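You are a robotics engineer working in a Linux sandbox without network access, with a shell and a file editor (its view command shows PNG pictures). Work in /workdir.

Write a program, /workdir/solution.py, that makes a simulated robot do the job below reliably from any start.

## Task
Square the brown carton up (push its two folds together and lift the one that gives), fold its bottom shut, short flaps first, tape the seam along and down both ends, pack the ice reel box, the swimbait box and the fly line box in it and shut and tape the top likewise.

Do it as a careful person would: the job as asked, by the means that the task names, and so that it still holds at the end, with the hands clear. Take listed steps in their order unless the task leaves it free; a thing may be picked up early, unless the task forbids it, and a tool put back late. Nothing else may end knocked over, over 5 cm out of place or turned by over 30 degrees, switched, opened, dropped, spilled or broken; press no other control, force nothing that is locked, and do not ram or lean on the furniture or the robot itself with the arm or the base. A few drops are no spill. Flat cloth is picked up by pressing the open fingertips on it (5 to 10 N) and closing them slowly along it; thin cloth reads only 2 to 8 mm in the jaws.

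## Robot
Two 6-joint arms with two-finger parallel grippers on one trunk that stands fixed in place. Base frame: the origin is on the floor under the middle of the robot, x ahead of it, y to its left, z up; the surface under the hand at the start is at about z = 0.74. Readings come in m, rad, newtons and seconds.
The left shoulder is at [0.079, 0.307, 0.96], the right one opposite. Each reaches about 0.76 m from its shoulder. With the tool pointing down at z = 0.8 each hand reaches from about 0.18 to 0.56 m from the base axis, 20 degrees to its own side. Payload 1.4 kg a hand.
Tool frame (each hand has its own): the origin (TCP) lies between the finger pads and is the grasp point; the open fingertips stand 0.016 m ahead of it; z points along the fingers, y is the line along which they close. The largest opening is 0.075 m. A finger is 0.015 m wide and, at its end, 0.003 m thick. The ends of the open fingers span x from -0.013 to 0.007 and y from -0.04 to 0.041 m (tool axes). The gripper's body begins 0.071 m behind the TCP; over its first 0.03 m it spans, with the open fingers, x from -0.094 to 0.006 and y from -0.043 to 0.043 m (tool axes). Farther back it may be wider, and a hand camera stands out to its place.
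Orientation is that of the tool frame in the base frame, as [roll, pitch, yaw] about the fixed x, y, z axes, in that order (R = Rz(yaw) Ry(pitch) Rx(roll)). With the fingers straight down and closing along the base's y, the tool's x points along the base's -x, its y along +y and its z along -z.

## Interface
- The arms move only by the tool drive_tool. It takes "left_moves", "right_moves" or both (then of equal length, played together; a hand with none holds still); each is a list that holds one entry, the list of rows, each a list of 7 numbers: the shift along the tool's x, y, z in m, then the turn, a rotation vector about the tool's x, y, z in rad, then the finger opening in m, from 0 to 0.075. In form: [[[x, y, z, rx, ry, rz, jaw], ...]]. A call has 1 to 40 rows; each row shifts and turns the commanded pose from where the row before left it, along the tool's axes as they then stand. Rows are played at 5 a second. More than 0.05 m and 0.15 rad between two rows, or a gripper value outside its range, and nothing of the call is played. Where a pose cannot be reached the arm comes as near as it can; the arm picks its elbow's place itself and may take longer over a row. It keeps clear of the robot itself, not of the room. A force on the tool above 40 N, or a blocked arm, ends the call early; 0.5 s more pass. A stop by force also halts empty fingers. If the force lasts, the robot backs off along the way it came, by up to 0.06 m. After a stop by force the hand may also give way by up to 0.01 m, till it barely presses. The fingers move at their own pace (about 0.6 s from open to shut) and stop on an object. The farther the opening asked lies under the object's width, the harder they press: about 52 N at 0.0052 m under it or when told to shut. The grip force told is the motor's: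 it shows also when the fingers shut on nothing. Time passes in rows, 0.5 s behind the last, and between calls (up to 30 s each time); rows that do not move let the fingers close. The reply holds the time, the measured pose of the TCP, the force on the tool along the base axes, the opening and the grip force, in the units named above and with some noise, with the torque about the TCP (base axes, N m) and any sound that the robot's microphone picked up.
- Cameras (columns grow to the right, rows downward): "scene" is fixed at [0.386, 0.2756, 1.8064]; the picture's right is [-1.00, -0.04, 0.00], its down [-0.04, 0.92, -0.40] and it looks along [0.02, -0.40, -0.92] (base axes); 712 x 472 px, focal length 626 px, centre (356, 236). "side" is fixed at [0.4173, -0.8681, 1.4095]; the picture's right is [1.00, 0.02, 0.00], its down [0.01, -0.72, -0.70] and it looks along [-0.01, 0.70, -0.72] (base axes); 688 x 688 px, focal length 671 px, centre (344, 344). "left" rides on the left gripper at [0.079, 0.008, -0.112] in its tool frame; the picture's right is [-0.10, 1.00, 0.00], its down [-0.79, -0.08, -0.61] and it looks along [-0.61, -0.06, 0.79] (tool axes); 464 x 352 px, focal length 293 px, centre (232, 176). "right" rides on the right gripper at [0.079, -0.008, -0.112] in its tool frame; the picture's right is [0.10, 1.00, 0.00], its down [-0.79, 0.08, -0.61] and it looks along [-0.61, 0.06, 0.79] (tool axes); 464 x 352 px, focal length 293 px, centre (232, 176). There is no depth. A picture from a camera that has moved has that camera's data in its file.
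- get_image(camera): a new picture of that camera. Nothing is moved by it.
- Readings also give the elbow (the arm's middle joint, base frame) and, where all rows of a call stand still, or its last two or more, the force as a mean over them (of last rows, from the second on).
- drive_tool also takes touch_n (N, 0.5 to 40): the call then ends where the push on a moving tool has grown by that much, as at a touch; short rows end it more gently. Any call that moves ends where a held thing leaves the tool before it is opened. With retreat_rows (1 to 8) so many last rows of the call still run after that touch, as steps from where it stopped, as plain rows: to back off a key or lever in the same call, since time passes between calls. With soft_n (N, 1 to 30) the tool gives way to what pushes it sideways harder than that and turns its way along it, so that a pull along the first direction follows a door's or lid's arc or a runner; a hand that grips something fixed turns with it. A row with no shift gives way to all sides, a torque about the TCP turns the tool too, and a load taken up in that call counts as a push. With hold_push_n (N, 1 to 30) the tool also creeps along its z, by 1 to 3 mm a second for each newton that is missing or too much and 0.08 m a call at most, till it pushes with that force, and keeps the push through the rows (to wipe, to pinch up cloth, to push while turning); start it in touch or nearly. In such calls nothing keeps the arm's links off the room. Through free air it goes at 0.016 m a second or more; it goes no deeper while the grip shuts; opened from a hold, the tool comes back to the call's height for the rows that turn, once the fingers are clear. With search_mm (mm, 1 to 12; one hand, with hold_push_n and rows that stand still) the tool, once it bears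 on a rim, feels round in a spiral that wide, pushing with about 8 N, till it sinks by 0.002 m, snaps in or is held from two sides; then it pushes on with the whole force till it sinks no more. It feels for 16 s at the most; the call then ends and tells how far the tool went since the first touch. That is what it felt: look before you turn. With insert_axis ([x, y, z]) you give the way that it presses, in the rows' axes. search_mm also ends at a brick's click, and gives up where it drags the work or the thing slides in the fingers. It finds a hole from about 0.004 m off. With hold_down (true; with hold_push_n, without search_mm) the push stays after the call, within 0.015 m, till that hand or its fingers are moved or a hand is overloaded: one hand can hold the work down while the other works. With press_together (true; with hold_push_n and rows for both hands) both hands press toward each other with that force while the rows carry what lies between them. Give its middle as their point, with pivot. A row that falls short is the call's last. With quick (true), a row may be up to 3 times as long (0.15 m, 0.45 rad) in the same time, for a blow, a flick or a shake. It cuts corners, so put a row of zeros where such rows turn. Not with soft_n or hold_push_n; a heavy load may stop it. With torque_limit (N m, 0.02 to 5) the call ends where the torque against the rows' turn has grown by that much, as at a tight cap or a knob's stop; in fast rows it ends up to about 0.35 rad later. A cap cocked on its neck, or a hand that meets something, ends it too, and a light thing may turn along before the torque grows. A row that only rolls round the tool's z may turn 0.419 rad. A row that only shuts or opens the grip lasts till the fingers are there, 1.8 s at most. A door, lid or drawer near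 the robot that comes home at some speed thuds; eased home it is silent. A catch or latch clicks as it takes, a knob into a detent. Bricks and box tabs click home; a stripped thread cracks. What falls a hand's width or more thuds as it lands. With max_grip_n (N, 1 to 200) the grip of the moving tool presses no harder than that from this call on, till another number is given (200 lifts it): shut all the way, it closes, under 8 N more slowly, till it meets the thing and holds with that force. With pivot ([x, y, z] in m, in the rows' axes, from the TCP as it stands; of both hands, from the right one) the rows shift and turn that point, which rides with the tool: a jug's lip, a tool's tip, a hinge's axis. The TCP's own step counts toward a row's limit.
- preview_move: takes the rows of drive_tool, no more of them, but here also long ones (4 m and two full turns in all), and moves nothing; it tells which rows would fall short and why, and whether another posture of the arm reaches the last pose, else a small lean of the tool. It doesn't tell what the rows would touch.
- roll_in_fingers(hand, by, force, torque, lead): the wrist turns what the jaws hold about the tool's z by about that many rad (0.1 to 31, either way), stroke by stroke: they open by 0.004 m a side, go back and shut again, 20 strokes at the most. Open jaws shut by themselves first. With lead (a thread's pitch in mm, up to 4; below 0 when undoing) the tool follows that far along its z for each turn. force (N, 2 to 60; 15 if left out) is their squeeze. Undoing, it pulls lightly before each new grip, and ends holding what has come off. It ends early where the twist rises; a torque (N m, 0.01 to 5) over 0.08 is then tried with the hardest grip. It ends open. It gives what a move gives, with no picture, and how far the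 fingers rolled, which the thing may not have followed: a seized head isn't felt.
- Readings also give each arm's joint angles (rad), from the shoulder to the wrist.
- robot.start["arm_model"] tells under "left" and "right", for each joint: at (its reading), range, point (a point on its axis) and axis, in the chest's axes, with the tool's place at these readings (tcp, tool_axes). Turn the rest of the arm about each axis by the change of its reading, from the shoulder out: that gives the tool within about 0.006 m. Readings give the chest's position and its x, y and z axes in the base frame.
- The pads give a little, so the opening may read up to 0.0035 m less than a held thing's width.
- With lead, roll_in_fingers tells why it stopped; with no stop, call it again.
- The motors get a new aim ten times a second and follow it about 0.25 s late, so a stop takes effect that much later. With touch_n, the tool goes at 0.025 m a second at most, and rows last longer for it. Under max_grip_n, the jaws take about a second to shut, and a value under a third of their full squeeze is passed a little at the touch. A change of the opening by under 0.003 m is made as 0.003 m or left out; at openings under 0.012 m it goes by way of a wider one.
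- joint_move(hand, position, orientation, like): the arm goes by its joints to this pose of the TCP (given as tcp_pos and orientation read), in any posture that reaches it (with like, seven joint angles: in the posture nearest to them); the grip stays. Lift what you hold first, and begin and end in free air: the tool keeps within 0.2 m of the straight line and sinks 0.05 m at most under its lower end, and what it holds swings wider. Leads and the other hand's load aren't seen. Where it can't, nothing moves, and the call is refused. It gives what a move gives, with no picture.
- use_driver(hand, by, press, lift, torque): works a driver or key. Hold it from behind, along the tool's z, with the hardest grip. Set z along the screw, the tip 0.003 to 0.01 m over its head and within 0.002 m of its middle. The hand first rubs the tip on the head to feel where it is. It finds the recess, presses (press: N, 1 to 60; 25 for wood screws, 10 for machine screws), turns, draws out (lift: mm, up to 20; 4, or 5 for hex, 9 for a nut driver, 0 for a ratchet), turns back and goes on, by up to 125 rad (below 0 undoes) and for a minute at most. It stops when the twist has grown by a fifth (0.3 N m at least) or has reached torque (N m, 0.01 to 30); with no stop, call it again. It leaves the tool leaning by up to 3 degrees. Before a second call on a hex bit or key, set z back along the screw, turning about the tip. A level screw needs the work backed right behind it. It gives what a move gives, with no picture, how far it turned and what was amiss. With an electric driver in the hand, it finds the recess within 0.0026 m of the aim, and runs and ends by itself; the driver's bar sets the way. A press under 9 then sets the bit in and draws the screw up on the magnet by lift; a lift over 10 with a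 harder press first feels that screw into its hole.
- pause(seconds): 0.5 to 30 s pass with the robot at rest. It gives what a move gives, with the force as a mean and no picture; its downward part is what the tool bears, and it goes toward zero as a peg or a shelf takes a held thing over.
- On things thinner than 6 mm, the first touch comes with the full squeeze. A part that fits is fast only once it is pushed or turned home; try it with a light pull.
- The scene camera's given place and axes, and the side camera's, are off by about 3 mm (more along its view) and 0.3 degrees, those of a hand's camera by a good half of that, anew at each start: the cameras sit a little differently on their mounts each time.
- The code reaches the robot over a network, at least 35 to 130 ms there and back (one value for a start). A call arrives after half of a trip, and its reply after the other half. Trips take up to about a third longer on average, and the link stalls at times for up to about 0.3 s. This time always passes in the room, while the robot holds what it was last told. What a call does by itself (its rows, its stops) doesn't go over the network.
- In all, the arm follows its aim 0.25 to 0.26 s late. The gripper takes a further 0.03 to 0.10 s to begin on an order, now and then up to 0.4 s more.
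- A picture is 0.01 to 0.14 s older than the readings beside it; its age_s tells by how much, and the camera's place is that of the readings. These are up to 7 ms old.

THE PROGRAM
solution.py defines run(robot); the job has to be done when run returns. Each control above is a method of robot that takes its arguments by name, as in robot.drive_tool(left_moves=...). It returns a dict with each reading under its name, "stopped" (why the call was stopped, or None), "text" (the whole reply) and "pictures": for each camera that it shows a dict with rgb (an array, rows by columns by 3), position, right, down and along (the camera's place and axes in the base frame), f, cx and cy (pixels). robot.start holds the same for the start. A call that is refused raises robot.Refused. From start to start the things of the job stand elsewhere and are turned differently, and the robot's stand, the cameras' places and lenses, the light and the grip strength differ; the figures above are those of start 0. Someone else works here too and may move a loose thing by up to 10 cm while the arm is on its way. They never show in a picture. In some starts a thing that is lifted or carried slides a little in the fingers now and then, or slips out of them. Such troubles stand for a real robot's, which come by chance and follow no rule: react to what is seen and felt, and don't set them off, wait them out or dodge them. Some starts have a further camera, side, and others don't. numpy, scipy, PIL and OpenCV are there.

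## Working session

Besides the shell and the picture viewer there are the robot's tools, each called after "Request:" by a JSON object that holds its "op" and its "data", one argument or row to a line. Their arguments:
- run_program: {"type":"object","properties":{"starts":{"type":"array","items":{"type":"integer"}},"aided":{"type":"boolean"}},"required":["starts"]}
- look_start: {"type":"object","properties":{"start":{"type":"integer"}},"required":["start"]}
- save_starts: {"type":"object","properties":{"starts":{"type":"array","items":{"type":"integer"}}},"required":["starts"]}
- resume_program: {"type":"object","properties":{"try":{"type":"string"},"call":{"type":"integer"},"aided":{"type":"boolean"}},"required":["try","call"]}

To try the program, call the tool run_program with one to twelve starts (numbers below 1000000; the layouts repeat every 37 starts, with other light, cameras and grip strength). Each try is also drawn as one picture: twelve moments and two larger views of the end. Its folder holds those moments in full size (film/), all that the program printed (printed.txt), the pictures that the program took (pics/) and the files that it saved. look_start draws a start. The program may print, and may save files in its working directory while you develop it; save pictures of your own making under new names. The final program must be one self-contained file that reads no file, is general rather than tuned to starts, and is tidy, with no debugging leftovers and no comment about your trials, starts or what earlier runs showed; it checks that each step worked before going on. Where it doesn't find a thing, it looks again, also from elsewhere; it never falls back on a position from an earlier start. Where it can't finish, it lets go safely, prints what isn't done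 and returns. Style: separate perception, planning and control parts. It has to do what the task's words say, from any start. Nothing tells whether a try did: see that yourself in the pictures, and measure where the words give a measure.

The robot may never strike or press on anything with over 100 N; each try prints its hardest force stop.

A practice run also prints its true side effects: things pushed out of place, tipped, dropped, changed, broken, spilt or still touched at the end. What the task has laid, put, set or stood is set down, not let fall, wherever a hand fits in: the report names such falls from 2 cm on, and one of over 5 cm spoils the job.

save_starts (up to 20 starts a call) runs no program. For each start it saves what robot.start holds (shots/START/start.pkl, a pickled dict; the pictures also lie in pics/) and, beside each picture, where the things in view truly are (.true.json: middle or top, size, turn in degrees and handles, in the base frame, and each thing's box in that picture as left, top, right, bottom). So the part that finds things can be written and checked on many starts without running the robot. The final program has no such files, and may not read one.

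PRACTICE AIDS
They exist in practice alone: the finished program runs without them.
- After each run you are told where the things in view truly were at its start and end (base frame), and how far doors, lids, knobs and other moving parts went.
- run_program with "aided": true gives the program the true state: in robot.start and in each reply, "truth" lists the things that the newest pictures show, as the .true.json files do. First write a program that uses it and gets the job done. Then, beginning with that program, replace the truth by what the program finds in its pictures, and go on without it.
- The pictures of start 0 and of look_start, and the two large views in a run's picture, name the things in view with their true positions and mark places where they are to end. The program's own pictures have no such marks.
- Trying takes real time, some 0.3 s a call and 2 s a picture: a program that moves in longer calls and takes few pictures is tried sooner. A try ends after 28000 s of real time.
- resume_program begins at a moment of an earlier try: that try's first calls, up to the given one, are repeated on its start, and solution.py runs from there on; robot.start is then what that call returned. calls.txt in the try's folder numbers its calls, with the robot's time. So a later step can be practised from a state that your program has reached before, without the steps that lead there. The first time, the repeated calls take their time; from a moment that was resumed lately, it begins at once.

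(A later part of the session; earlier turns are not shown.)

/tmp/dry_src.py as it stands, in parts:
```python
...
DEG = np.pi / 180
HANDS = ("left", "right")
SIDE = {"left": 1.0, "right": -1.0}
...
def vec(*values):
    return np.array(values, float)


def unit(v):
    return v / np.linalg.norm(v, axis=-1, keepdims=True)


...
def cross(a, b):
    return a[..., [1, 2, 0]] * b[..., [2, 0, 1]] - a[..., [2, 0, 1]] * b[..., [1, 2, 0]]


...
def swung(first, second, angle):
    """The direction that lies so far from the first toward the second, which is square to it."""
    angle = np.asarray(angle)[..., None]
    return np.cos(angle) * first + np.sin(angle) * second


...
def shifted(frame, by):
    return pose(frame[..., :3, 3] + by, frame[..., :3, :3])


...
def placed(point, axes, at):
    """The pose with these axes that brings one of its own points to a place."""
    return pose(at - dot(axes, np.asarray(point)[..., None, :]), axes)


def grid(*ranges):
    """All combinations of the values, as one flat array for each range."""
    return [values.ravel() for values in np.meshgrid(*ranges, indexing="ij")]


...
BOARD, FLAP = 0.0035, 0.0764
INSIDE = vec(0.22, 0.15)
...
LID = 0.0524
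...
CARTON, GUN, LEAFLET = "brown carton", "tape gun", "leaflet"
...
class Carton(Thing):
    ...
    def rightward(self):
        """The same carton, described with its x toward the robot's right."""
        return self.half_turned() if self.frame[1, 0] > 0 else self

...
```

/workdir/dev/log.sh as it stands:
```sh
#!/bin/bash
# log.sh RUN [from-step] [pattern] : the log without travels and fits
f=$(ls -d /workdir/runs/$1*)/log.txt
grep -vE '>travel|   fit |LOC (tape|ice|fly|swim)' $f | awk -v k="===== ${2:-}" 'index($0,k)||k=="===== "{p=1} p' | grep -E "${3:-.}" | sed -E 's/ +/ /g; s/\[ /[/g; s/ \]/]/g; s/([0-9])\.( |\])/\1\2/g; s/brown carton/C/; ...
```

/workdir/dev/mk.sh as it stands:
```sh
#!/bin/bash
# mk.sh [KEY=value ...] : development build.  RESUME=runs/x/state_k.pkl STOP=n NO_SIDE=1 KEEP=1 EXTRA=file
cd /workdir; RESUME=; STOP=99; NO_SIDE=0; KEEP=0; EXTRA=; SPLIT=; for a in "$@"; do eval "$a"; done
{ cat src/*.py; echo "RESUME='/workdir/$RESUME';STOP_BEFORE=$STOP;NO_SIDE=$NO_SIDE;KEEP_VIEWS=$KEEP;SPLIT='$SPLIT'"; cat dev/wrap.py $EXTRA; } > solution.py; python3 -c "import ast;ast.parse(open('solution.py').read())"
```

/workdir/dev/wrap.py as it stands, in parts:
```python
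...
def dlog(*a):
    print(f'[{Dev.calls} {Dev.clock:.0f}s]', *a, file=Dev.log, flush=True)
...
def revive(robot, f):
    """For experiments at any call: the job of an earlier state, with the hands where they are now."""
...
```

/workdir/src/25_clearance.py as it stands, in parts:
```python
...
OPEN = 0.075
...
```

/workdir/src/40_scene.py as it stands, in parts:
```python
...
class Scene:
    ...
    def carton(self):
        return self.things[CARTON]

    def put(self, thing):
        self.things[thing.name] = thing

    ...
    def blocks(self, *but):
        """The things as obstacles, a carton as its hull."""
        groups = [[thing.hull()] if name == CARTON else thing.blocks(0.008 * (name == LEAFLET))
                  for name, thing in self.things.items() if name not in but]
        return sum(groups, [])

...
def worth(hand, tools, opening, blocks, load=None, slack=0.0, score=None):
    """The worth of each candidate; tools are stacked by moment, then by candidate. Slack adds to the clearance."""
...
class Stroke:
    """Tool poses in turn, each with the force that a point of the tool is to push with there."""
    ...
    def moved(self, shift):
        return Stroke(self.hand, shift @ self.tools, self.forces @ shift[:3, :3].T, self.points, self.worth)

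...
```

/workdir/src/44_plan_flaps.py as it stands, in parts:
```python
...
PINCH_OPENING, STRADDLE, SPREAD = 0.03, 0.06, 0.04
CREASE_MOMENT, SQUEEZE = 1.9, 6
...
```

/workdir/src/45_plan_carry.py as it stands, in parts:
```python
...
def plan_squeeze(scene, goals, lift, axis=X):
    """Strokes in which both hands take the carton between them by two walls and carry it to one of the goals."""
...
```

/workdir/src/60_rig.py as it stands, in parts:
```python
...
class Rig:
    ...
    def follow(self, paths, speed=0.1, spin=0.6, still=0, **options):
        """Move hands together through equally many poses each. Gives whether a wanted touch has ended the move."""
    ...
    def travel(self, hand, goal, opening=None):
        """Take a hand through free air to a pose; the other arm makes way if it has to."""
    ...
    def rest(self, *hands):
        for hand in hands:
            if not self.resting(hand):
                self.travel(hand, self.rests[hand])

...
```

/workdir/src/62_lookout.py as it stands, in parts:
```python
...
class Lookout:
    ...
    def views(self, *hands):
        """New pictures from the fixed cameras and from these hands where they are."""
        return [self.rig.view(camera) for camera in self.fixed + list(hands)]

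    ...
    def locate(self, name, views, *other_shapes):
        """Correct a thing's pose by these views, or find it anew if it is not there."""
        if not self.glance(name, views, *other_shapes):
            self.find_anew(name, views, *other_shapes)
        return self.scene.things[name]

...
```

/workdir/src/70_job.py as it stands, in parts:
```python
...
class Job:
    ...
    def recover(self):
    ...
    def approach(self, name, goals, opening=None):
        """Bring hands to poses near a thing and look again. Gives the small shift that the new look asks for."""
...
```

```bash
cd /workdir && ls runs | tail -12 && cat exp/q2.py exp/q1.py && W=260 dev/log.sh 065 | head -60
```

```text
054_start7
055_start7
056_start7
057_start7
058_start7
059_start0
060_start0
061_start7
062_start0
063_start7
064_start7
065_start7
def run(robot):
    global SQUEEZE
    job = revive(robot, STATEF); rig, scene = job.rig, job.scene
    scene.put(scene.carton.rightward())
    for opening, force, speed in VARS:
        dlog('#### opening', opening, 'force', force, 'speed', speed)
        c = scene.carton; SQUEEZE = force
        strokes, goal = plan_squeeze(scene, [c.frame], 0.025, Y)
        shift = job.approach(CARTON, {s.hand: s.tools[0] for s in strokes}, opening)
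        st = [s.moved(shift) for s in strokes]
        dlog('axes', [(s.tools[1][:3, :3].T @ scene.carton.frame[:3, :3]).round(2).tolist() for s in st], [s.points[0] for s in st])
        aims = {s.hand: s.aims() for s in st}
        for ks, sp in (([0, 1, 2], .04), ([3], speed), ([-3], speed), ([-2, -1], .04)):
            rig.follow({h: [a[k] for k in ks] for h, a in aims.items()}, sp, still=0)
        job.lookout.locate(CARTON, job.lookout.views(*HANDS))
STATEF='057_start7/state_8.pkl'; VARS=((0, 2, .03), (0, 3.5, .03),(0, 5, .03),(0.04, 3.5, .03),(0.04, 5, .03))
def run(robot):
    global SQUEEZE
    job = revive(robot, '057_start7/state_8.pkl'); rig, scene = job.rig, job.scene
    scene.put(scene.carton.other_end().rightward())
    for opening, force, speed in ((0.04, 6, .03), (0, 6, .03), (0.075, 6, .03), (0.04, 2.5, .03), (0.04, 6, .15)):
        dlog('#### opening', opening, 'force', force, 'speed', speed)
        c = scene.carton; SQUEEZE = force
        strokes, goal = plan_squeeze(scene, [c.frame], 0.03, Y)
        shift = job.approach(CARTON, {s.hand: s.tools[0] for s in strokes}, opening)
        st = [s.moved(shift) for s in strokes]
        dlog('axes', [(s.tools[1][:3, :3].T @ scene.carton.frame[:3, :3]).round(2).tolist() for s in st], [s.points[0] for s in st], [apply(inverse(scene.carton.frame) @ s.tools[1], s.points[0]) for s in st])
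        aims = {s.hand: s.aims() for s in st}
        for ks, sp in (([0, 1, 2], .04), ([3], speed), ([3], .04), ([-3], speed), ([-2, -1], .04)):
            rig.follow({h: [a[k] for k in ks] for h, a in aims.items()}, sp, still=3)
        job.lookout.locate(CARTON, job.lookout.views(*HANDS))
[0 678s] #### opening 0 force 2 speed 0.03
[6 686s] LOC C (.408,-.172,.867,-36) [sc, si, le, ri] err[0.8 1.2 1] -0.9d lean-1.9 up[90 90 90 90] w87 b 90 90 90 90 t 0 0 1 0 @.454,-.112,.866 y145 t90
[6 686s] axes [[[-0.38, -0.64, 0.66], [-0.87, 0.0, -0.5], [0.32, -0.77, -0.56]], [[-0.2, -0.64, -0.74], [-0.97, 0.0, 0.26], [-0.17, 0.77, -0.62]]] [array([.007, 0 , .016]), array([-.013, 0 , .016])]
[7 689s] run:2810 | l[.459 -.094 .872] e[1 1 0] 0.5d F[2 0 -1] g0 | r[.353 -0.25 .871] e[0 0 1] 0.3d F[-1 -1 0] g0 f0:bw-5 w87 b 90 90 90 90 t 0 0 1 0 @.453,-.113,.866 y145 t90
[8 690s] run:2810 | l[.459 -.095 .896] e[1 0 -2] 0.5d F[1 0 -1] g0 | r[.353 -0.25 .895] e[0 0 0] 0.4d F[0 0 -1] g0 f0:bw-6 f2:bbf+2 w87 b 90 90 90 90 t 0 0 1 0 @.452,-.114,.866 y145 t90
[9 692s] run:2810 | l[.459 -.094 .876] e[1 1 4] 0.5d F[0 1 1] g0 | r[.353 -.249 .872] e[-1 1 2] 0.4d F[0 0 0] g0 f0:bw-5 w87 b 90 90 90 90 t 0 0 1 0 @.452,-.114,.866 y145 t90
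[10 694s] run:2810 | l[.477 -.073 .871] e[1 0 0] 0.4d F[-3 2 0] g0 | r[.337 -.272 .867] e[1 0 0] 0.3d F[0 0 -1] g0 w87 b 90 90 90 90 t 0 0 1 0 @.452,-.114,.866 y145 t90
[14 694s] LOC C (.408,-.174,.867,-34) [sc, si, le, ri] err[1 2.4 1] +0.3d lean-1.4 up[90 90 90 90] w87 b 90 90 90 90 t 0 0 1 0 @.452,-.114,.866 y145 t90
[14 694s] #### opening 0 force 3.5 speed 0.03
[20 697s] LOC C (.407,-.174,.867,-35) [sc, si, le, ri] err[0.7 1.5 1] +0.0d lean-1.6 up[90 90 90 90] w87 b 90 90 90 90 t 0 0 1 0 @.452,-.114,.866 y145 t90
[20 697s] axes [[[-0.38, -0.64, 0.66], [-0.87, 0.0, -0.5], [0.32, -0.77, -0.56]], [[-0.2, -0.64, -0.74], [-0.97, 0.0, 0.26], [-0.17, 0.77, -0.62]]] [array([.007, 0 , .016]), array([-.013, 0 , .016])]
[21 699s] run:2810 | l[.455 -.096 0.87] e[1 2 -4] 0.3d F[3 2 0] g0 | r[.354 -.252 .871] e[-2 0 0] 0.4d F[-2 -1 0] g0 f0:bw-5 w87 b 90 90 90 90 t 0 0 1 0 @.451,-.116,.866 y145 t90
[22 701s] run:2810 | l[.457 -.097 .895] e[3 2 -4] 0.2d F[1 1 -1] g0 | r[.354 -.253 .895] e[-2 -1 -1] 0.4d F[-1 -1 -1] g0 f0:bw-5 f2:bbf+1 w87 b 90 90 90 90 t 0 0 1 0 @.451,-.116,.866 y145 t90
[23 703s] run:2810 | l[.457 -.097 .874] e[3 2 0] 0.3d F[3 2 -1] g0 | r[.354 -.252 .872] e[-2 -1 0] 0.7d F[-2 -2 1] g0 f0:bw-5 w87 b 90 90 90 90 t 0 0 1 0 @.451,-.116,.866 y145 t90
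[24 704s] run:2810 | l[.475 -.075 .872] e[1 -1 1] 0.2d F[-2 0 0] g0 | r[.338 -.275 .868] e[1 2 0] 0.6d F[-1 0 0] g0 w87 b 90 90 90 90 t 0 0 1 0 @.451,-.116,.866 y145 t90
[28 704s] LOC C (.407,-.176,.867,-35) [sc, si, le, ri] err[0.6 2.4 1] +0.2d lean-1.4 up[90 90 90 90] w87 b 90 90 90 90 t 0 0 1 0 @.451,-.116,.866 y145 t90
[28 704s] #### opening 0 force 5 speed 0.03
[34 707s] LOC C (.406,-.176,.867,-35) [sc, si, le, ri] err[0.3 1.7 1] +0.1d lean-1.5 up[90 90 90 90] w87 b 90 90 90 90 t 0 0 1 0 @.451,-.116,.866 y145 t90
[34 707s] axes [[[-0.38, -0.64, 0.66], [-0.87, 0.0, -0.5], [0.32, -0.77, -0.56]], [[-0.2, -0.64, -0.74], [-0.97, 0.0, 0.26], [-0.17, 0.77, -0.62]]] [array([.007, 0 , .016]), array([-.013, 0 , .016])]
[35 710s] run:2810 | l[.454 -.099 .872] e[4 3 -3] 0.7d F[4 3 0] g0 | r[.353 -.254 .871] e[-4 -3 -3] 1.5d F[-2 -2 -1] g0 f0:bw-5 w87 b 90 90 90 90 t 0 0 1 0 @.450,-.118,.866 y145 t90
[36 712s] run:2810 | l[.455 -.099 .896] e[5 2 -4] 0.7d F[1 3 -1] g0 | r[.352 -.255 .895] e[-4 -3 -3] 1.6d F[-1 -2 -2] g0 f0:bw-5 f2:bbf+1 w87 b 90 90 90 90 t 0 0 1 0 @.449,-.118,.866 y145 t90
[37 713s] run:2810 | l[.455 -0.1 .875] e[5 2 0] 0.7d F[3 4 0] g0 | r[.352 -.254 .871] e[-4 -3 -2] 1.6d F[-1 -3 0] g0 f0:bw-5 w87 b 90 90 90 90 t 0 0 1 0 @.449,-.118,.866 y145 t90
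[38 715s] run:2810 | l[.474 -.076 .871] e[1 0 0] 0.4d F[-4 1 1] g0 | r[.336 -.278 .868] e[1 0 0] 0.3d F[1 0 0] g0 w87 b 90 90 90 90 t 0 0 1 0 @.449,-.118,.866 y145 t90
[42 715s] LOC C (.405,-.178,.867,-34) [sc, si, le, ri] err[0.9 1.8 1] +0.4d lean-1.6 up[90 90 90 90] w87 b 90 90 90 90 t 0 0 1 0 @.449,-.118,.866 y145 t90
[42 715s] #### opening 0.04 force 3.5 speed 0.03
[48 718s] LOC C (.404,-.179,.867,-35) [sc, si, le, ri] err[0.7 0.7 1] -0.3d lean-1.4 up[90 90 90 90] w87 b 90 90 90 90 t 0 0 1 0 @.449,-.118,.866 y145 t90
[48 718s] axes [[[-0.38, -0.64, 0.66], [-0.87, 0.0, -0.5], [0.32, -0.77, -0.56]], [[-0.2, -0.64, -0.74], [-0.97, 0.0, 0.26], [-0.17, 0.77, -0.62]]] [array([.007, 0 , .016]), array([-.013, 0 , .016])]
[49 720s] run:2810 | l[.452 -.102 0.87] e[1 2 -4] 0.6d F[1 2 0] g40 | r[.349 -.257 .871] e[-3 -1 -1] 0.9d F[0 -2 0] g40 f0:bw-6 w87 b 90 90 90 90 t 0 0 1 0 @.448,-.122,.866 y145 t90
[50 722s] run:2810 | l[.453 -.102 .895] e[2 1 -4] 0.4d F[2 2 -1] g40 | r[.349 -.257 .894] e[-3 -1 -2] 0.8d F[-2 -3 -1] g40 f0:bw-6 f2:bbf0 w87 b 90 90 90 90 t 0 0 1 0 @.448,-.121,.866 y145 t90
[51 724s] run:2810 | l[.453 -.102 .876] e[2 1 2] 0.5d F[0 1 1] g40 | r[.349 -.257 .872] e[-3 -1 1] 1.0d F[1 -2 0] g40 f0:bw-6 w87 b 90 90 90 90 t 0 0 1 0 @.448,-.121,.866 y145 t90
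[52 725s] run:2810 | l[.473 -.078 .871] e[2 1 -1] 0.4d F[-3 2 1] g40 | r[.334 -0.28 .867] e[1 1 0] 0.6d F[0 1 0] g40 w87 b 90 90 90 90 t 0 0 1 0 @.448,-.121,.866 y145 t90
[56 725s] LOC C (.403,-.181,.867,-34) [sc, si, le, ri] err[-0.3 1.7 1] +0.7d lean-1.8 up[90 90 90 90] w87 b 90 90 90 90 t 0 0 1 0 @.448,-.121,.866 y145 t90
[56 725s] #### opening 0.04 force 5 speed 0.03
[62 728s] LOC C (.402,-.182,.867,-35) [sc, si, le, ri] err[0 0.6 1] -0.7d lean-1.4 up[90 90 90 90] w87 b 90 90? 90 90 t 0 0 1 0 @.448,-.121,.866 y145 t90
[62 728s] axes [[[-0.38, -0.64, 0.66], [-0.87, 0.0, -0.5], [0.32, -0.77, -0.56]], [[-0.2, -0.64, -0.74], [-0.97, 0.0, 0.26], [-0.17, 0.77, -0.62]]] [array([.007, 0 , .016]), array([-.013, 0 , .016])]
[63 731s] run:2810 | l[.451 -.105 .873] e[4 3 -2] 0.7d F[5 2 0] g40 | r[.347 -.259 .871] e[-5 -2 -2] 1.5d F[-1 -4 0] g40 f0:bw-5 w87 b 90 90? 90 90 t 0 0 1 0 @.447,-.125,.866 y144 t90
[64 733s] run:2810 | l[.451 -.105 .895] e[5 3 -5] 0.8d F[1 3 -1] g40 | r[.347 -.259 .895] e[-4 -2 -3] 1.6d F[-1 -3 -1] g40 f0:bw-5 f2:bbf-1 w87 b 90 90? 90 90 t 0 0 1 0 @.447,-.125,.866 y144 t90
[65 734s] run:2810 | l[0.45 -.105 .876] e[3 3 1] 0.7d F[0 4 0] g40 | r[.347 -.259 .871] e[-5 -3 -2] 1.8d F[-2 -3 0] g40 f0:bw-5 w87 b 90 90? 90 90 t 0 0 1 0 @.446,-.125,.867 y144 t90
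[66 736s] run:2810 | l[0.47 -.082 .871] e[1 0 0] 0.1d F[2 -1 -1] g40 | r[.331 -.281 .869] e[1 1 2] 0.3d F[-2 1 0] g40 w87 b 90 90? 90 90 t 0 0 1 0 @.446,-.125,.866 y144 t90
[70 736s] LOC C (.401,-.185,.867,-35) [sc, si, le, ri] err[0.5 1.8 1] +1.1d lean-1.9 up[90 90 90 90] w87 b 90 90 90 90 t 0 0 1 0 @.446,-.125,.866 y144 t90
```

```bash
cd /workdir && for r in 062 063; do echo == $r; W=250 dev/log.sh $r | grep -vE "LOC|axes" | head -22; done; cat runs/063*/calls.txt | tail -30 | cut -c1-150 | head -12
```

```text
== 062
[0 224s] #### opening 0.04 force 10 speed 0.03
[7 239s] run:2810 | l[.436 -0.18 .872] e[5 1 -4] 1.2d F[3 -1 0] g40 | r[.317 -.297 .875] e[-5 -1 -2] 1.2d F[-1 0 -1] g40 f1:bw-1 w66 b 1 0 0 0 t 0 0 0 0 @.434,-.195,.866 y128 t90
[8 241s] run:2810 | l[.436 -.181 .895] e[5 1 -6] 1.1d F[0 1 -1] g40 | r[.318 -.297 .899] e[-4 -1 -3] 1.2d F[0 -1 -1] g40 f1:bbf+1 f1:bw-2 w64 b 1 0 0 0 t 0 0 0 0 @.435,-.197,.867 y128 t90
[9 242s] run:2810 | l[.435 -0.18 .874] e[4 1 -2] 1.1d F[0 2 0] g40 | r[.318 -.297 .877] e[-4 -2 -1] 0.9d F[-1 -2 1] g40 f1:bw-2 w64 b 1 0 0 0 t 0 0 0 0 @.436,-.198,.866 y128 t90
[10 245s] run:2810 | l[.478 -0.16 .871] e[2 0 0] 0.6d F[-2 1 1] g40 | r[.289 -0.31 0.87] e[0 -3 -1] 0.9d F[-1 0 0] g40 w65 b 1 0 0 0 t 0 0 0 0 @.435,-.198,.866 y128 t90
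[14 245s] #### opening 0 force 10 speed 0.03
[22 257s] run:2810 | l[.452 -.212 .864] e[5 2 -2] 1.2d F[0 1 0] g0 | r[.344 -.329 .875] e[-2 0 -1] 0.9d F[-1 0 0] g0 f0:lw-2 f0:bw-4 w60 b 1 0 0 0 t 0 0 0 0 @.430,-.201,.867 y133 t90
[23 258s] run:2810 | l[.451 -.213 .887] e[4 2 -4] 1.0d F[1 1 -2] g0 | r[.345 -.329 .898] e[-2 -1 -3] 0.9d F[0 -1 -1] g0 f0:lw-2 f0:bw-3 w58 b 1 0 0 0 t 0 0 0 0 @.427,-.202,.884 y136 t95
[24 260s] run:2810 | l[.451 -.213 .867] e[4 1 1] 0.8d F[-1 2 0] g0 | r[.345 -.329 .876] e[-1 0 0] 0.9d F[0 1 0] g0 f0:lw-2 f0:bw-3 w58 b 1 0 0 0 t 0 0 0 0 @.426,-.202,.866 y135 t90
[25 262s] run:2810 | l[.497 -.191 .867] e[2 1 1] 0.5d F[0 0 -1] g0 | r[.313 -.348 .868] e[2 1 1] 0.7d F[0 2 0] g0 w66 b 1 0 0 0 t 0 0 0 0 @.429,-.195,.866 y132 t90
[29 262s] #### opening 0.04 force 10 speed 0.15
[35 266s] find C 259 406 0.64 4
[36 270s] run:2810 | l[.445 -.217 .868] e[7 1 -3] 1.5d F[2 0 -1] g40 | r[0.34 -.336 .877] e[-2 -1 -2] 0.9d F[-1 -1 0] g40 f11:bbf+2 f0:bw-5 w60 b 1 0 0 0 t 0 0 0 0 @.430,-.213,.866 y130 t90
[37 271s] run:2810 | l[.445 -.216 .892] e[6 2 -4] 1.5d F[4 -1 -1] g40 f1:fbf+1 | r[.341 -.337 .902] e[-1 -3 -2] 0.8d F[-1 -1 -1] g40 f2:bbf+0 f0:bw-5 w60 b 1 0 0 0 t 0 0 0 0 @.430,-.213,.866 y130 t90
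[38 272s] run:2810 | l[.444 -.217 .871] e[5 1 0] 1.3d F[1 2 1] g40 | r[.341 -.337 .879] e[-1 -2 0] 0.9d F[0 -2 1] g40 f11:bbf+1 f0:bw-5 w59 b 1 0 0 0 t 0 0 0 0 @.431,-.215,.866 y130 t90
[39 274s] run:2810 | l[.487 -.193 0.87] e[1 0 1] 0.6d F[-1 1 0] g40 | r[0.31 -.357 .868] e[1 2 1] 1.0d F[-1 1 0] g40 w67 b 1 0 0 0 t 0 0 0 0 @.429,-.204,.866 y128 t90
== 063
[0 528s] #### opening 0.04 force 8 speed 0.03
[8 537s] run:2810 | l[.459 -0.13 .871] e[14 6 -7] 3.8d F[6 4 -2] g40 | r[.354 -.279 .868] e[-10 -3 -8] 3.9d F[-4 -6 0] g40 f0:bw-5 f8:bbf+2 w87 b 90 90 51 46 t 0 0 1 1 @.457,-.148,.868 y143 t90
[9 539s] run:2810 | l[0.46 -.131 .895] e[14 5 -9] 3.8d F[4 5 -1] g40 | r[.353 -.279 .893] e[-10 -4 -8] 3.9d F[-4 -6 -1] g40 f0:bw-5 f2:bbf0 w87 b 90 90 51 46 t 0 0 1 1 @.457,-.148,.868 y143 t90
[10 540s] run:2810 | l[.459 -0.13 .874] e[13 5 -4] 3.7d F[4 6 1] g40 | r[.353 -.279 .869] e[-11 -3 -7] 4.0d F[-5 -6 0] g40 f0:bw-5 f8:bbf+3 w87 b 90 90 51 46 t 0 0 1 1 @.456,-.148,.868 y143 t91
[11 542s] run:2810 | l[.482 -.107 .872] e[3 0 0] 1.0d F[-1 1 0] g40 | r[.336 -.301 .866] e[-2 4 -1] 0.3d F[1 0 0] g40 w87 b 90 90 51 46 t 0 0 1 1 @.457,-.149,.866 y143 t90
[15 542s] #### opening 0 force 8 speed 0.03
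[22 549s] run:2810 | l[.459 -.131 .869] e[12 4 -6] 3.0d F[3 6 1] g0 | r[.354 -.282 .869] e[-10 -4 -8] 3.7d F[-4 -6 -1] g0 f2:bw-4 w87 b 90 90 51 46 t 0 0 1 1 @.456,-.150,.866 y143 t90
[23 550s] run:2810 | l[.459 -.131 .892] e[11 4 -8] 3.0d F[5 6 -1] g0 | r[.354 -.282 .893] e[-10 -4 -8] 3.8d F[-4 -6 -1] g0 f2:bw-4 f2:bbf+3 w87 b 90 90 51 46 t 0 0 1 1 @.456,-.150,.866 y143 t90
[24 552s] run:2810 | l[.459 -.131 0.87] e[11 4 -5] 3.0d F[4 5 1] g0 | r[.354 -.282 0.87] e[-10 -3 -6] 3.7d F[-4 -6 0] g0 f2:bw-4 w87 b 90 90 51 46 t 0 0 1 1 @.456,-.150,.866 y143 t90
[25 554s] run:2810 | l[.481 -.107 .869] e[3 0 -2] 0.9d F[-3 1 1] g0 | r[.336 -.304 .866] e[-3 4 -1] 0.5d F[0 1 0] g0 w87 b 90 90 51 46 t 0 0 1 1 @.456,-.150,.866 y143 t90
[29 554s] #### opening 0.04 force 8 speed 0.15
[38 562s] run:2810 | l[.456 -.136 .872] e[9 3 -3] 2.3d F[3 5 0] g40 | r[.351 -.286 .871] e[-8 -7 -6] 3.6d F[-3 -5 -1] g40 f2:bw-4 w87 b 90 90 51 46 t 0 0 1 1 @.453,-.154,.868 y143 t90
[39 563s] run:2810 | l[.456 -.135 .895] e[8 4 -5] 2.3d F[3 6 -1] g40 | r[.351 -.286 .894] e[-8 -7 -8] 3.7d F[-5 -5 -1] g40 f2:bw-5 f2:bbf0 w87 b 90 90 51 46 t 0 0 1 1 @.453,-.154,.868 y143 t90
[40 564s] run:2810 | l[.457 -.137 .875] e[10 2 0] 2.2d F[5 5 1] g40 | r[0.35 -.286 .871] e[-9 -7 -5] 3.9d F[-4 -6 0] g40 f2:bw-4 f5:bbf+3 w87 b 90 90 51 46 t 0 0 1 1 @.453,-.154,.868 y143 t90
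[41 566s] run:2810 | l[.479 -.112 .873] e[1 -1 2] 0.2d F[-3 1 1] g40 | r[.333 -.309 .867] e[0 -1 0] 0.1d F[0 0 0] g40 w87 b 90 90 51 46 t 0 0 1 1 @.453,-.155,.866 y143 t90
303 544.7 s drive_tool
304 545.7 s drive_tool
305 545.8 s get_image
306 546.0 s get_image
307 546.1 s get_image
308 546.2 s get_image
309 548.7 s drive_tool
310 550.3 s drive_tool
311 551.9 s drive_tool
312 553.9 s drive_tool
313 554.0 s get_image
314 554.1 s get_image
```

```bash
cd /workdir && cat > exp/q4.py <<'EOF'
def pad_candidates(c, hand, side, depth=0.02):
    fin, lean, tilt = grid(vec(-1, 1), np.arange(-60, 61, 10) * DEG, vec(25, 35, 45) * DEG)
    down = swung(-Z, cross(Z, side), lean)
    z = swung(down, -side, tilt); y = fin[:, None] * swung(-side, -down, tilt)
    axes = np.stack([cross(y, z), y, z], axis=-1)
    pts = np.column_stack([-0.003 + 0 * fin, -fin * OPEN / 2, 0.016 + 0 * fin])
    up = np.sign(c.frame[2, 2])
    g = placed(pts, axes, side * (np.append(INSIDE, 0) / 2 + BOARD) + (LID - depth) * Z)
    return g, pts, lean
def run(robot):
    global SQUEEZE
    job = revive(robot, '057_start7/state_8.pkl'); rig, scene = job.rig, job.scene
    scene.put(scene.carton.rightward())
    # C: pad edges
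    for axis, force in ((Y, 6), (X, 6)):
        c = scene.carton; st = []
        for hand in HANDS:
            side = axis * SIDE[hand] * np.sign(c.frame[1, :3] @ axis)
            g, pts, lean = pad_candidates(c, hand, side); n = c.frame[:3, :3] @ side
            t = c.frame @ g
            sc = worth(hand, [t, shifted(t, .02 * n + .04 * Z)], OPEN, scene.blocks(CARTON)) - .1 * np.abs(lean); k = sc.argmax(); t = t[k]
            dlog('#### pad', axis, hand, f'{sc[k]:.2f}', lean[k] / DEG, pts[k])
            st.append(Stroke(hand, [shifted(t, .02 * n + .04 * Z), shifted(t, .015 * n), t, t, shifted(t, .025 * Z), t, t, shifted(t, .015 * n), shifted(t, .02 * n + .04 * Z)], np.array([0, 0, 0, 1, 1, 1, 0, 0, 0])[:, None] * -force * n, pts[k]))
        try:
            shift = job.approach(CARTON, {s.hand: s.tools[0] for s in st}, OPEN)
            aims = {s.hand: s.moved(shift).aims() for s in st}
            for ks in ([1, 2, 3], [4], [5], [6, 7, 8]):
                rig.follow({h: [a[k] for k in ks] for h, a in aims.items()}, .04)
        except Mishap as m:
            dlog('MISHAP', m); job.recover()
        job.lookout.locate(CARTON, job.lookout.views(*HANDS))
    # A: oblique push without backing
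    c = scene.carton; SQUEEZE = 0
    strokes, goal = plan_squeeze(scene, [c.frame], 0.025, Y)
    rig.rest('left')
    s = strokes[1]; n = unit(s.tools[0][:3, 3] - s.tools[1][:3, 3]); a = cross(Z, n)
    dlog('#### oblique', n, a)
    rig.travel('right', s.tools[0], SPREAD)
    t = s.tools[1]
    for d in (-0.004 * n, -0.014 * n + .01 * a, -0.024 * n + .02 * a, -0.034 * n + .01 * a, -0.044 * n, .02 * n):
        rig.follow({'right': [shifted(t, d)]}, .03)
EOF
dev/mk.sh EXTRA=exp/q4.py
```

```text
(no output)
```

Request:
{"op": "resume_program", "data": {
  "try": "055_start7",
  "call": 367,
  "aided": true
}}

```text
start 7: the program ran to its end; ended at 741 s after 40 calls; force stops 0; side effects: none; picture: runs/066_start7/film.png
truly, at the start (base frame, m): ice reel box middle [0.281, 0.12, 0.76], turned 81.0 degrees; brown carton inside top [0.281, -0.25, 0.818], turned -47.0 degrees; swimbait box middle [0.391, 0.06, 0.755], turned -91.0 degrees; fly line box middle [0.483, 0.015, 0.757], turned 31.0 degrees; brown carton back wall middle [0.416, -0.329, 0.751], turned to 178.0 degrees (shut 90.0, open 0.0); brown carton back bottom flap middle [0.351, -0.39, 0.751], turned to 0.0 degrees (shut 90.0, open 0.0); brown carton right wall middle [0.44, -0.355, 0.744], turned to 2.0 degrees (shut 90.0, open 0.0); brown carton right bottom flap middle [0.378, -0.413, 0.744], turned to -0.0 degrees (shut 90.0, open 0.0); brown carton back top flap middle [0.481, -0.268, 0.751], turned to 0.0 degrees (shut 90.0, open 0.0); brown carton front bottom flap middle [0.249, -0.28, 0.742], turned to 0.0 degrees (shut 90.0, open 0.0); brown carton left wall middle [0.29, -0.194, 0.748], turned to 2.0 degrees (shut 90.0, open 0.0); brown carton right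 top flap middle [0.502, -0.296, 0.744], turned to -0.0 degrees (shut 90.0, open 0.0); brown carton left bottom flap middle [0.228, -0.252, 0.748], turned to 0.0 degrees (shut 90.0, open 0.0); brown carton front top flap middle [0.378, -0.159, 0.742], turned to 0.0 degrees (shut 90.0, open 0.0); brown carton left top flap middle [0.352, -0.136, 0.748], turned to 0.0 degrees (shut 90.0, open 0.0); red tape gun middle [0.364, -0.596, 0.769], turned 10.0 degrees
truly, at the end (base frame, m): ice reel box middle [0.322, 0.246, 0.76], turned -158.0 degrees; brown carton inside top [0.438, -0.142, 0.911], turned 147.0 degrees; swimbait box middle [0.447, 0.243, 0.755], turned -92.0 degrees; fly line box middle [0.546, 0.218, 0.757], turned 91.0 degrees; brown carton back wall middle [0.391, -0.203, 0.866], turned to 92.6 degrees (shut 90.0, open 0.0); brown carton back top flap middle [0.391, -0.204, 0.778], turned to -0.8 degrees (shut 90.0, open 0.0); brown carton back bottom flap middle [0.412, -0.171, 0.917], turned to 90.3 degrees (shut 90.0, open 0.0); brown carton right bottom flap middle [0.372, -0.102, 0.913], turned to 90.0 degrees (shut 90.0, open 0.0); brown carton left bottom flap middle [0.498, -0.179, 0.913], turned to 90.0 degrees (shut 90.0, open 0.0); brown carton left wall middle [0.53, -0.201, 0.866], turned to 87.4 degrees (shut 90.0, open 0.0); brown carton right wall middle [0.341, -0.08, 0.866], turned to 87.4 degrees (shut 90.0, open 0.0); brown carton front bottom flap middle [0.459, -0.11, 0.917], turned to 90.3 degrees (shut 90.0, open 0.0); brown carton left top flap middle [0.53, -0.201, 0.782], turned to -0.0 degrees (shut 90.0, open 0.0); brown carton right top flap middle [0.341, -0.08, 0.782], turned to 0.0 degrees (shut 90.0, open 0.0);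 brown carton front top flap middle [0.479, -0.078, 0.778], turned to 1.2 degrees (shut 90.0, open 0.0); red tape gun middle [0.476, -0.577, 0.769], turned 37.0 degrees
truly, parts that move: brown carton back wall turns from 90 (shut) to 0 (open) degrees: 178 at the start, 92.6 to 178 on the way, 92.6 at the end; brown carton back bottom flap turns from 90 (shut) to 0 (open) degrees: 0 at the start, 0 to 90.3 on the way, 90.3 at the end; brown carton right wall turns from 90 (shut) to 0 (open) degrees: 2 at the start, 2 to 87.4 on the way, 87.4 at the end; brown carton right bottom flap turns from 90 (shut) to 0 (open) degrees: -0 at the start, -0 to 90 on the way, 90 at the end; brown carton back top flap turns from 90 (shut) to 0 (open) degrees: 0 at the start, -2 to 0.5 on the way, -0.8 at the end; brown carton front bottom flap turns from 90 (shut) to 0 (open) degrees: 0 at the start, 0 to 90.3 on the way, 90.3 at the end; brown carton left wall turns from 90 (shut) to 0 (open) degrees: 2 at the start, 2 to 87.4 on the way, 87.4 at the end; brown carton right top flap turns from 90 (shut) to 0 (open) degrees: -0 at the start, -0 to -0 on the way, 0 at the end
```

```bash
cd /workdir && W=250 dev/log.sh 066 | grep -vE "LOC|axes" | sed -E 's/ b 90.* @/ @/' | head -32
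```

```text
[0 678s] #### pad [0 1 0] left 0.33 -40.0 [-.003 .037 .016]
[0 678s] #### pad [0 1 0] right 0.40 0.0 [-.003 -.037 .016]
[7 688s] run:2824 | l[.416 -.117 .922] e[14 13 -5] 3.9d F[2 7 -1] g75 | r[.369 -.219 .941] e[-7 -5 -6] 2.4d F[-2 -8 2] g75 f0:bw-5 w87 @.454,-.113,.866 y145 t90
[8 690s] run:2824 | l[.415 -.117 .943] e[13 13 -9] 4.2d F[3 5 -1] g75 | r[0.37 -.219 .963] e[-6 -5 -8] 2.8d F[-3 -4 -1] g75 f0:bw-6 w87 @.452,-.113,.886 y145 t89
[9 691s] run:2824 | l[.414 -.117 .923] e[12 14 -4] 4.2d F[4 4 0] g75 | r[.369 -0.22 0.94] e[-7 -5 -6] 2.9d F[-2 -3 0] g75 f0:bw-5 w87 @.452,-.113,.866 y146 t90
[10 694s] run:2824 | l[.431 -.099 .959] e[2 0 -2] 0.6d F[0 0 -1] g75 | r[.358 -.237 .979] e[0 1 1] 0.6d F[-1 1 0] g75 w87 @.453,-.114,.866 y145 t90
[14 694s] #### pad [1 0 0] left 0.40 0.0 [-.003 -.037 .016]
[14 694s] #### pad [1 0 0] right 0.10 59.99999999999999 [-.003 .037 .016]
[22 706s] find C 317 478 0.66 4
[23 710s] run:2824 | l[.336 -0.11 .935] e[-11 21 -14] 6.6d F[-4 6 0] g75 f0:rw-4 | r[.464 -.238 .928] e[9 0 12] 4.7d F[2 -5 6] g75 f5:bw-2 f5:bbf-5 f0:lw+1 f5:lbf0 w87 @.456,-.104,.867 y144 t90
[24 712s] run:2824 | l[0.34 -.122 .962] e[-7 9 -11] 3.8d F[-2 2 -2] g75 f0:rw-2 f0:rbf+3 | r[.465 -.239 0.94] e[9 -1 -1] 1.7d F[3 -2 0] g75 f5:bw+0 f5:bbf-2 f2:lw-2 f0:lbf-4 w87 @.457,-.107,.879 y147 t90
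[25 713s] run:2824 | l[.339 -.119 .943] e[-9 12 -6] 4.0d F[-5 4 2] g75 f0:rw-3 | r[.466 -.236 .932] e[11 2 16] 5.6d F[0 -2 7] g75 f5:bw-4 f5:bbf-6 f0:lw-5 f0:lbf-3 w87 @.458,-.104,.869 y148 t90
[26 716s] run:2824 | l[.319 -.106 .973] e[0 0 0] 0.8d F[1 0 -1] g75 | r[.485 -.254 .956] e[4 1 -1] 1.1d F[0 0 0] g75 w87 @.462,-.108,.866 y148 t90
[30 716s] find C 336 487 0.69 4
[32 724s] #### oblique [-.536 -.844 0] [.844 -.536 0]
[35 733s] run:2837 | r[.368 -.252 .866] e[-3 0 -1] 0.5d F[-1 0 0] g40 f0:bw-3 w87 @.462,-.108,.866 y148 t90
[36 734s] run:2837 | r[.381 -.248 .867] e[-4 1 -1] 0.6d F[-1 0 0] g40 f0:bw-5 w87 @.466,-.103,.866 y148 t90
[37 736s] run:2837 | r[.395 -.245 .867] e[-3 0 -1] 0.6d F[0 0 0] g40 f0:bw-5 w87 @.471,-.095,.866 y148 t90
[38 737s] run:2837 | r[.392 -.232 .866] e[-3 0 -1] 0.8d F[0 -1 0] g40 f0:bw-5 f8:bbf+3 w87 @.475,-.086,.866 y148 t90
[39 738s] run:2837 | r[.389 -.219 .867] e[-3 -1 -1] 0.6d F[1 -1 0] g40 f0:bw-5 w87 @.480,-.077,.866 y147 t90
[40 741s] run:2837 | r[.357 -.272 .866] e[-1 0 -2] 0.9d F[0 0 1] g40 w87 @.480,-.077,.866 y147 t90
```

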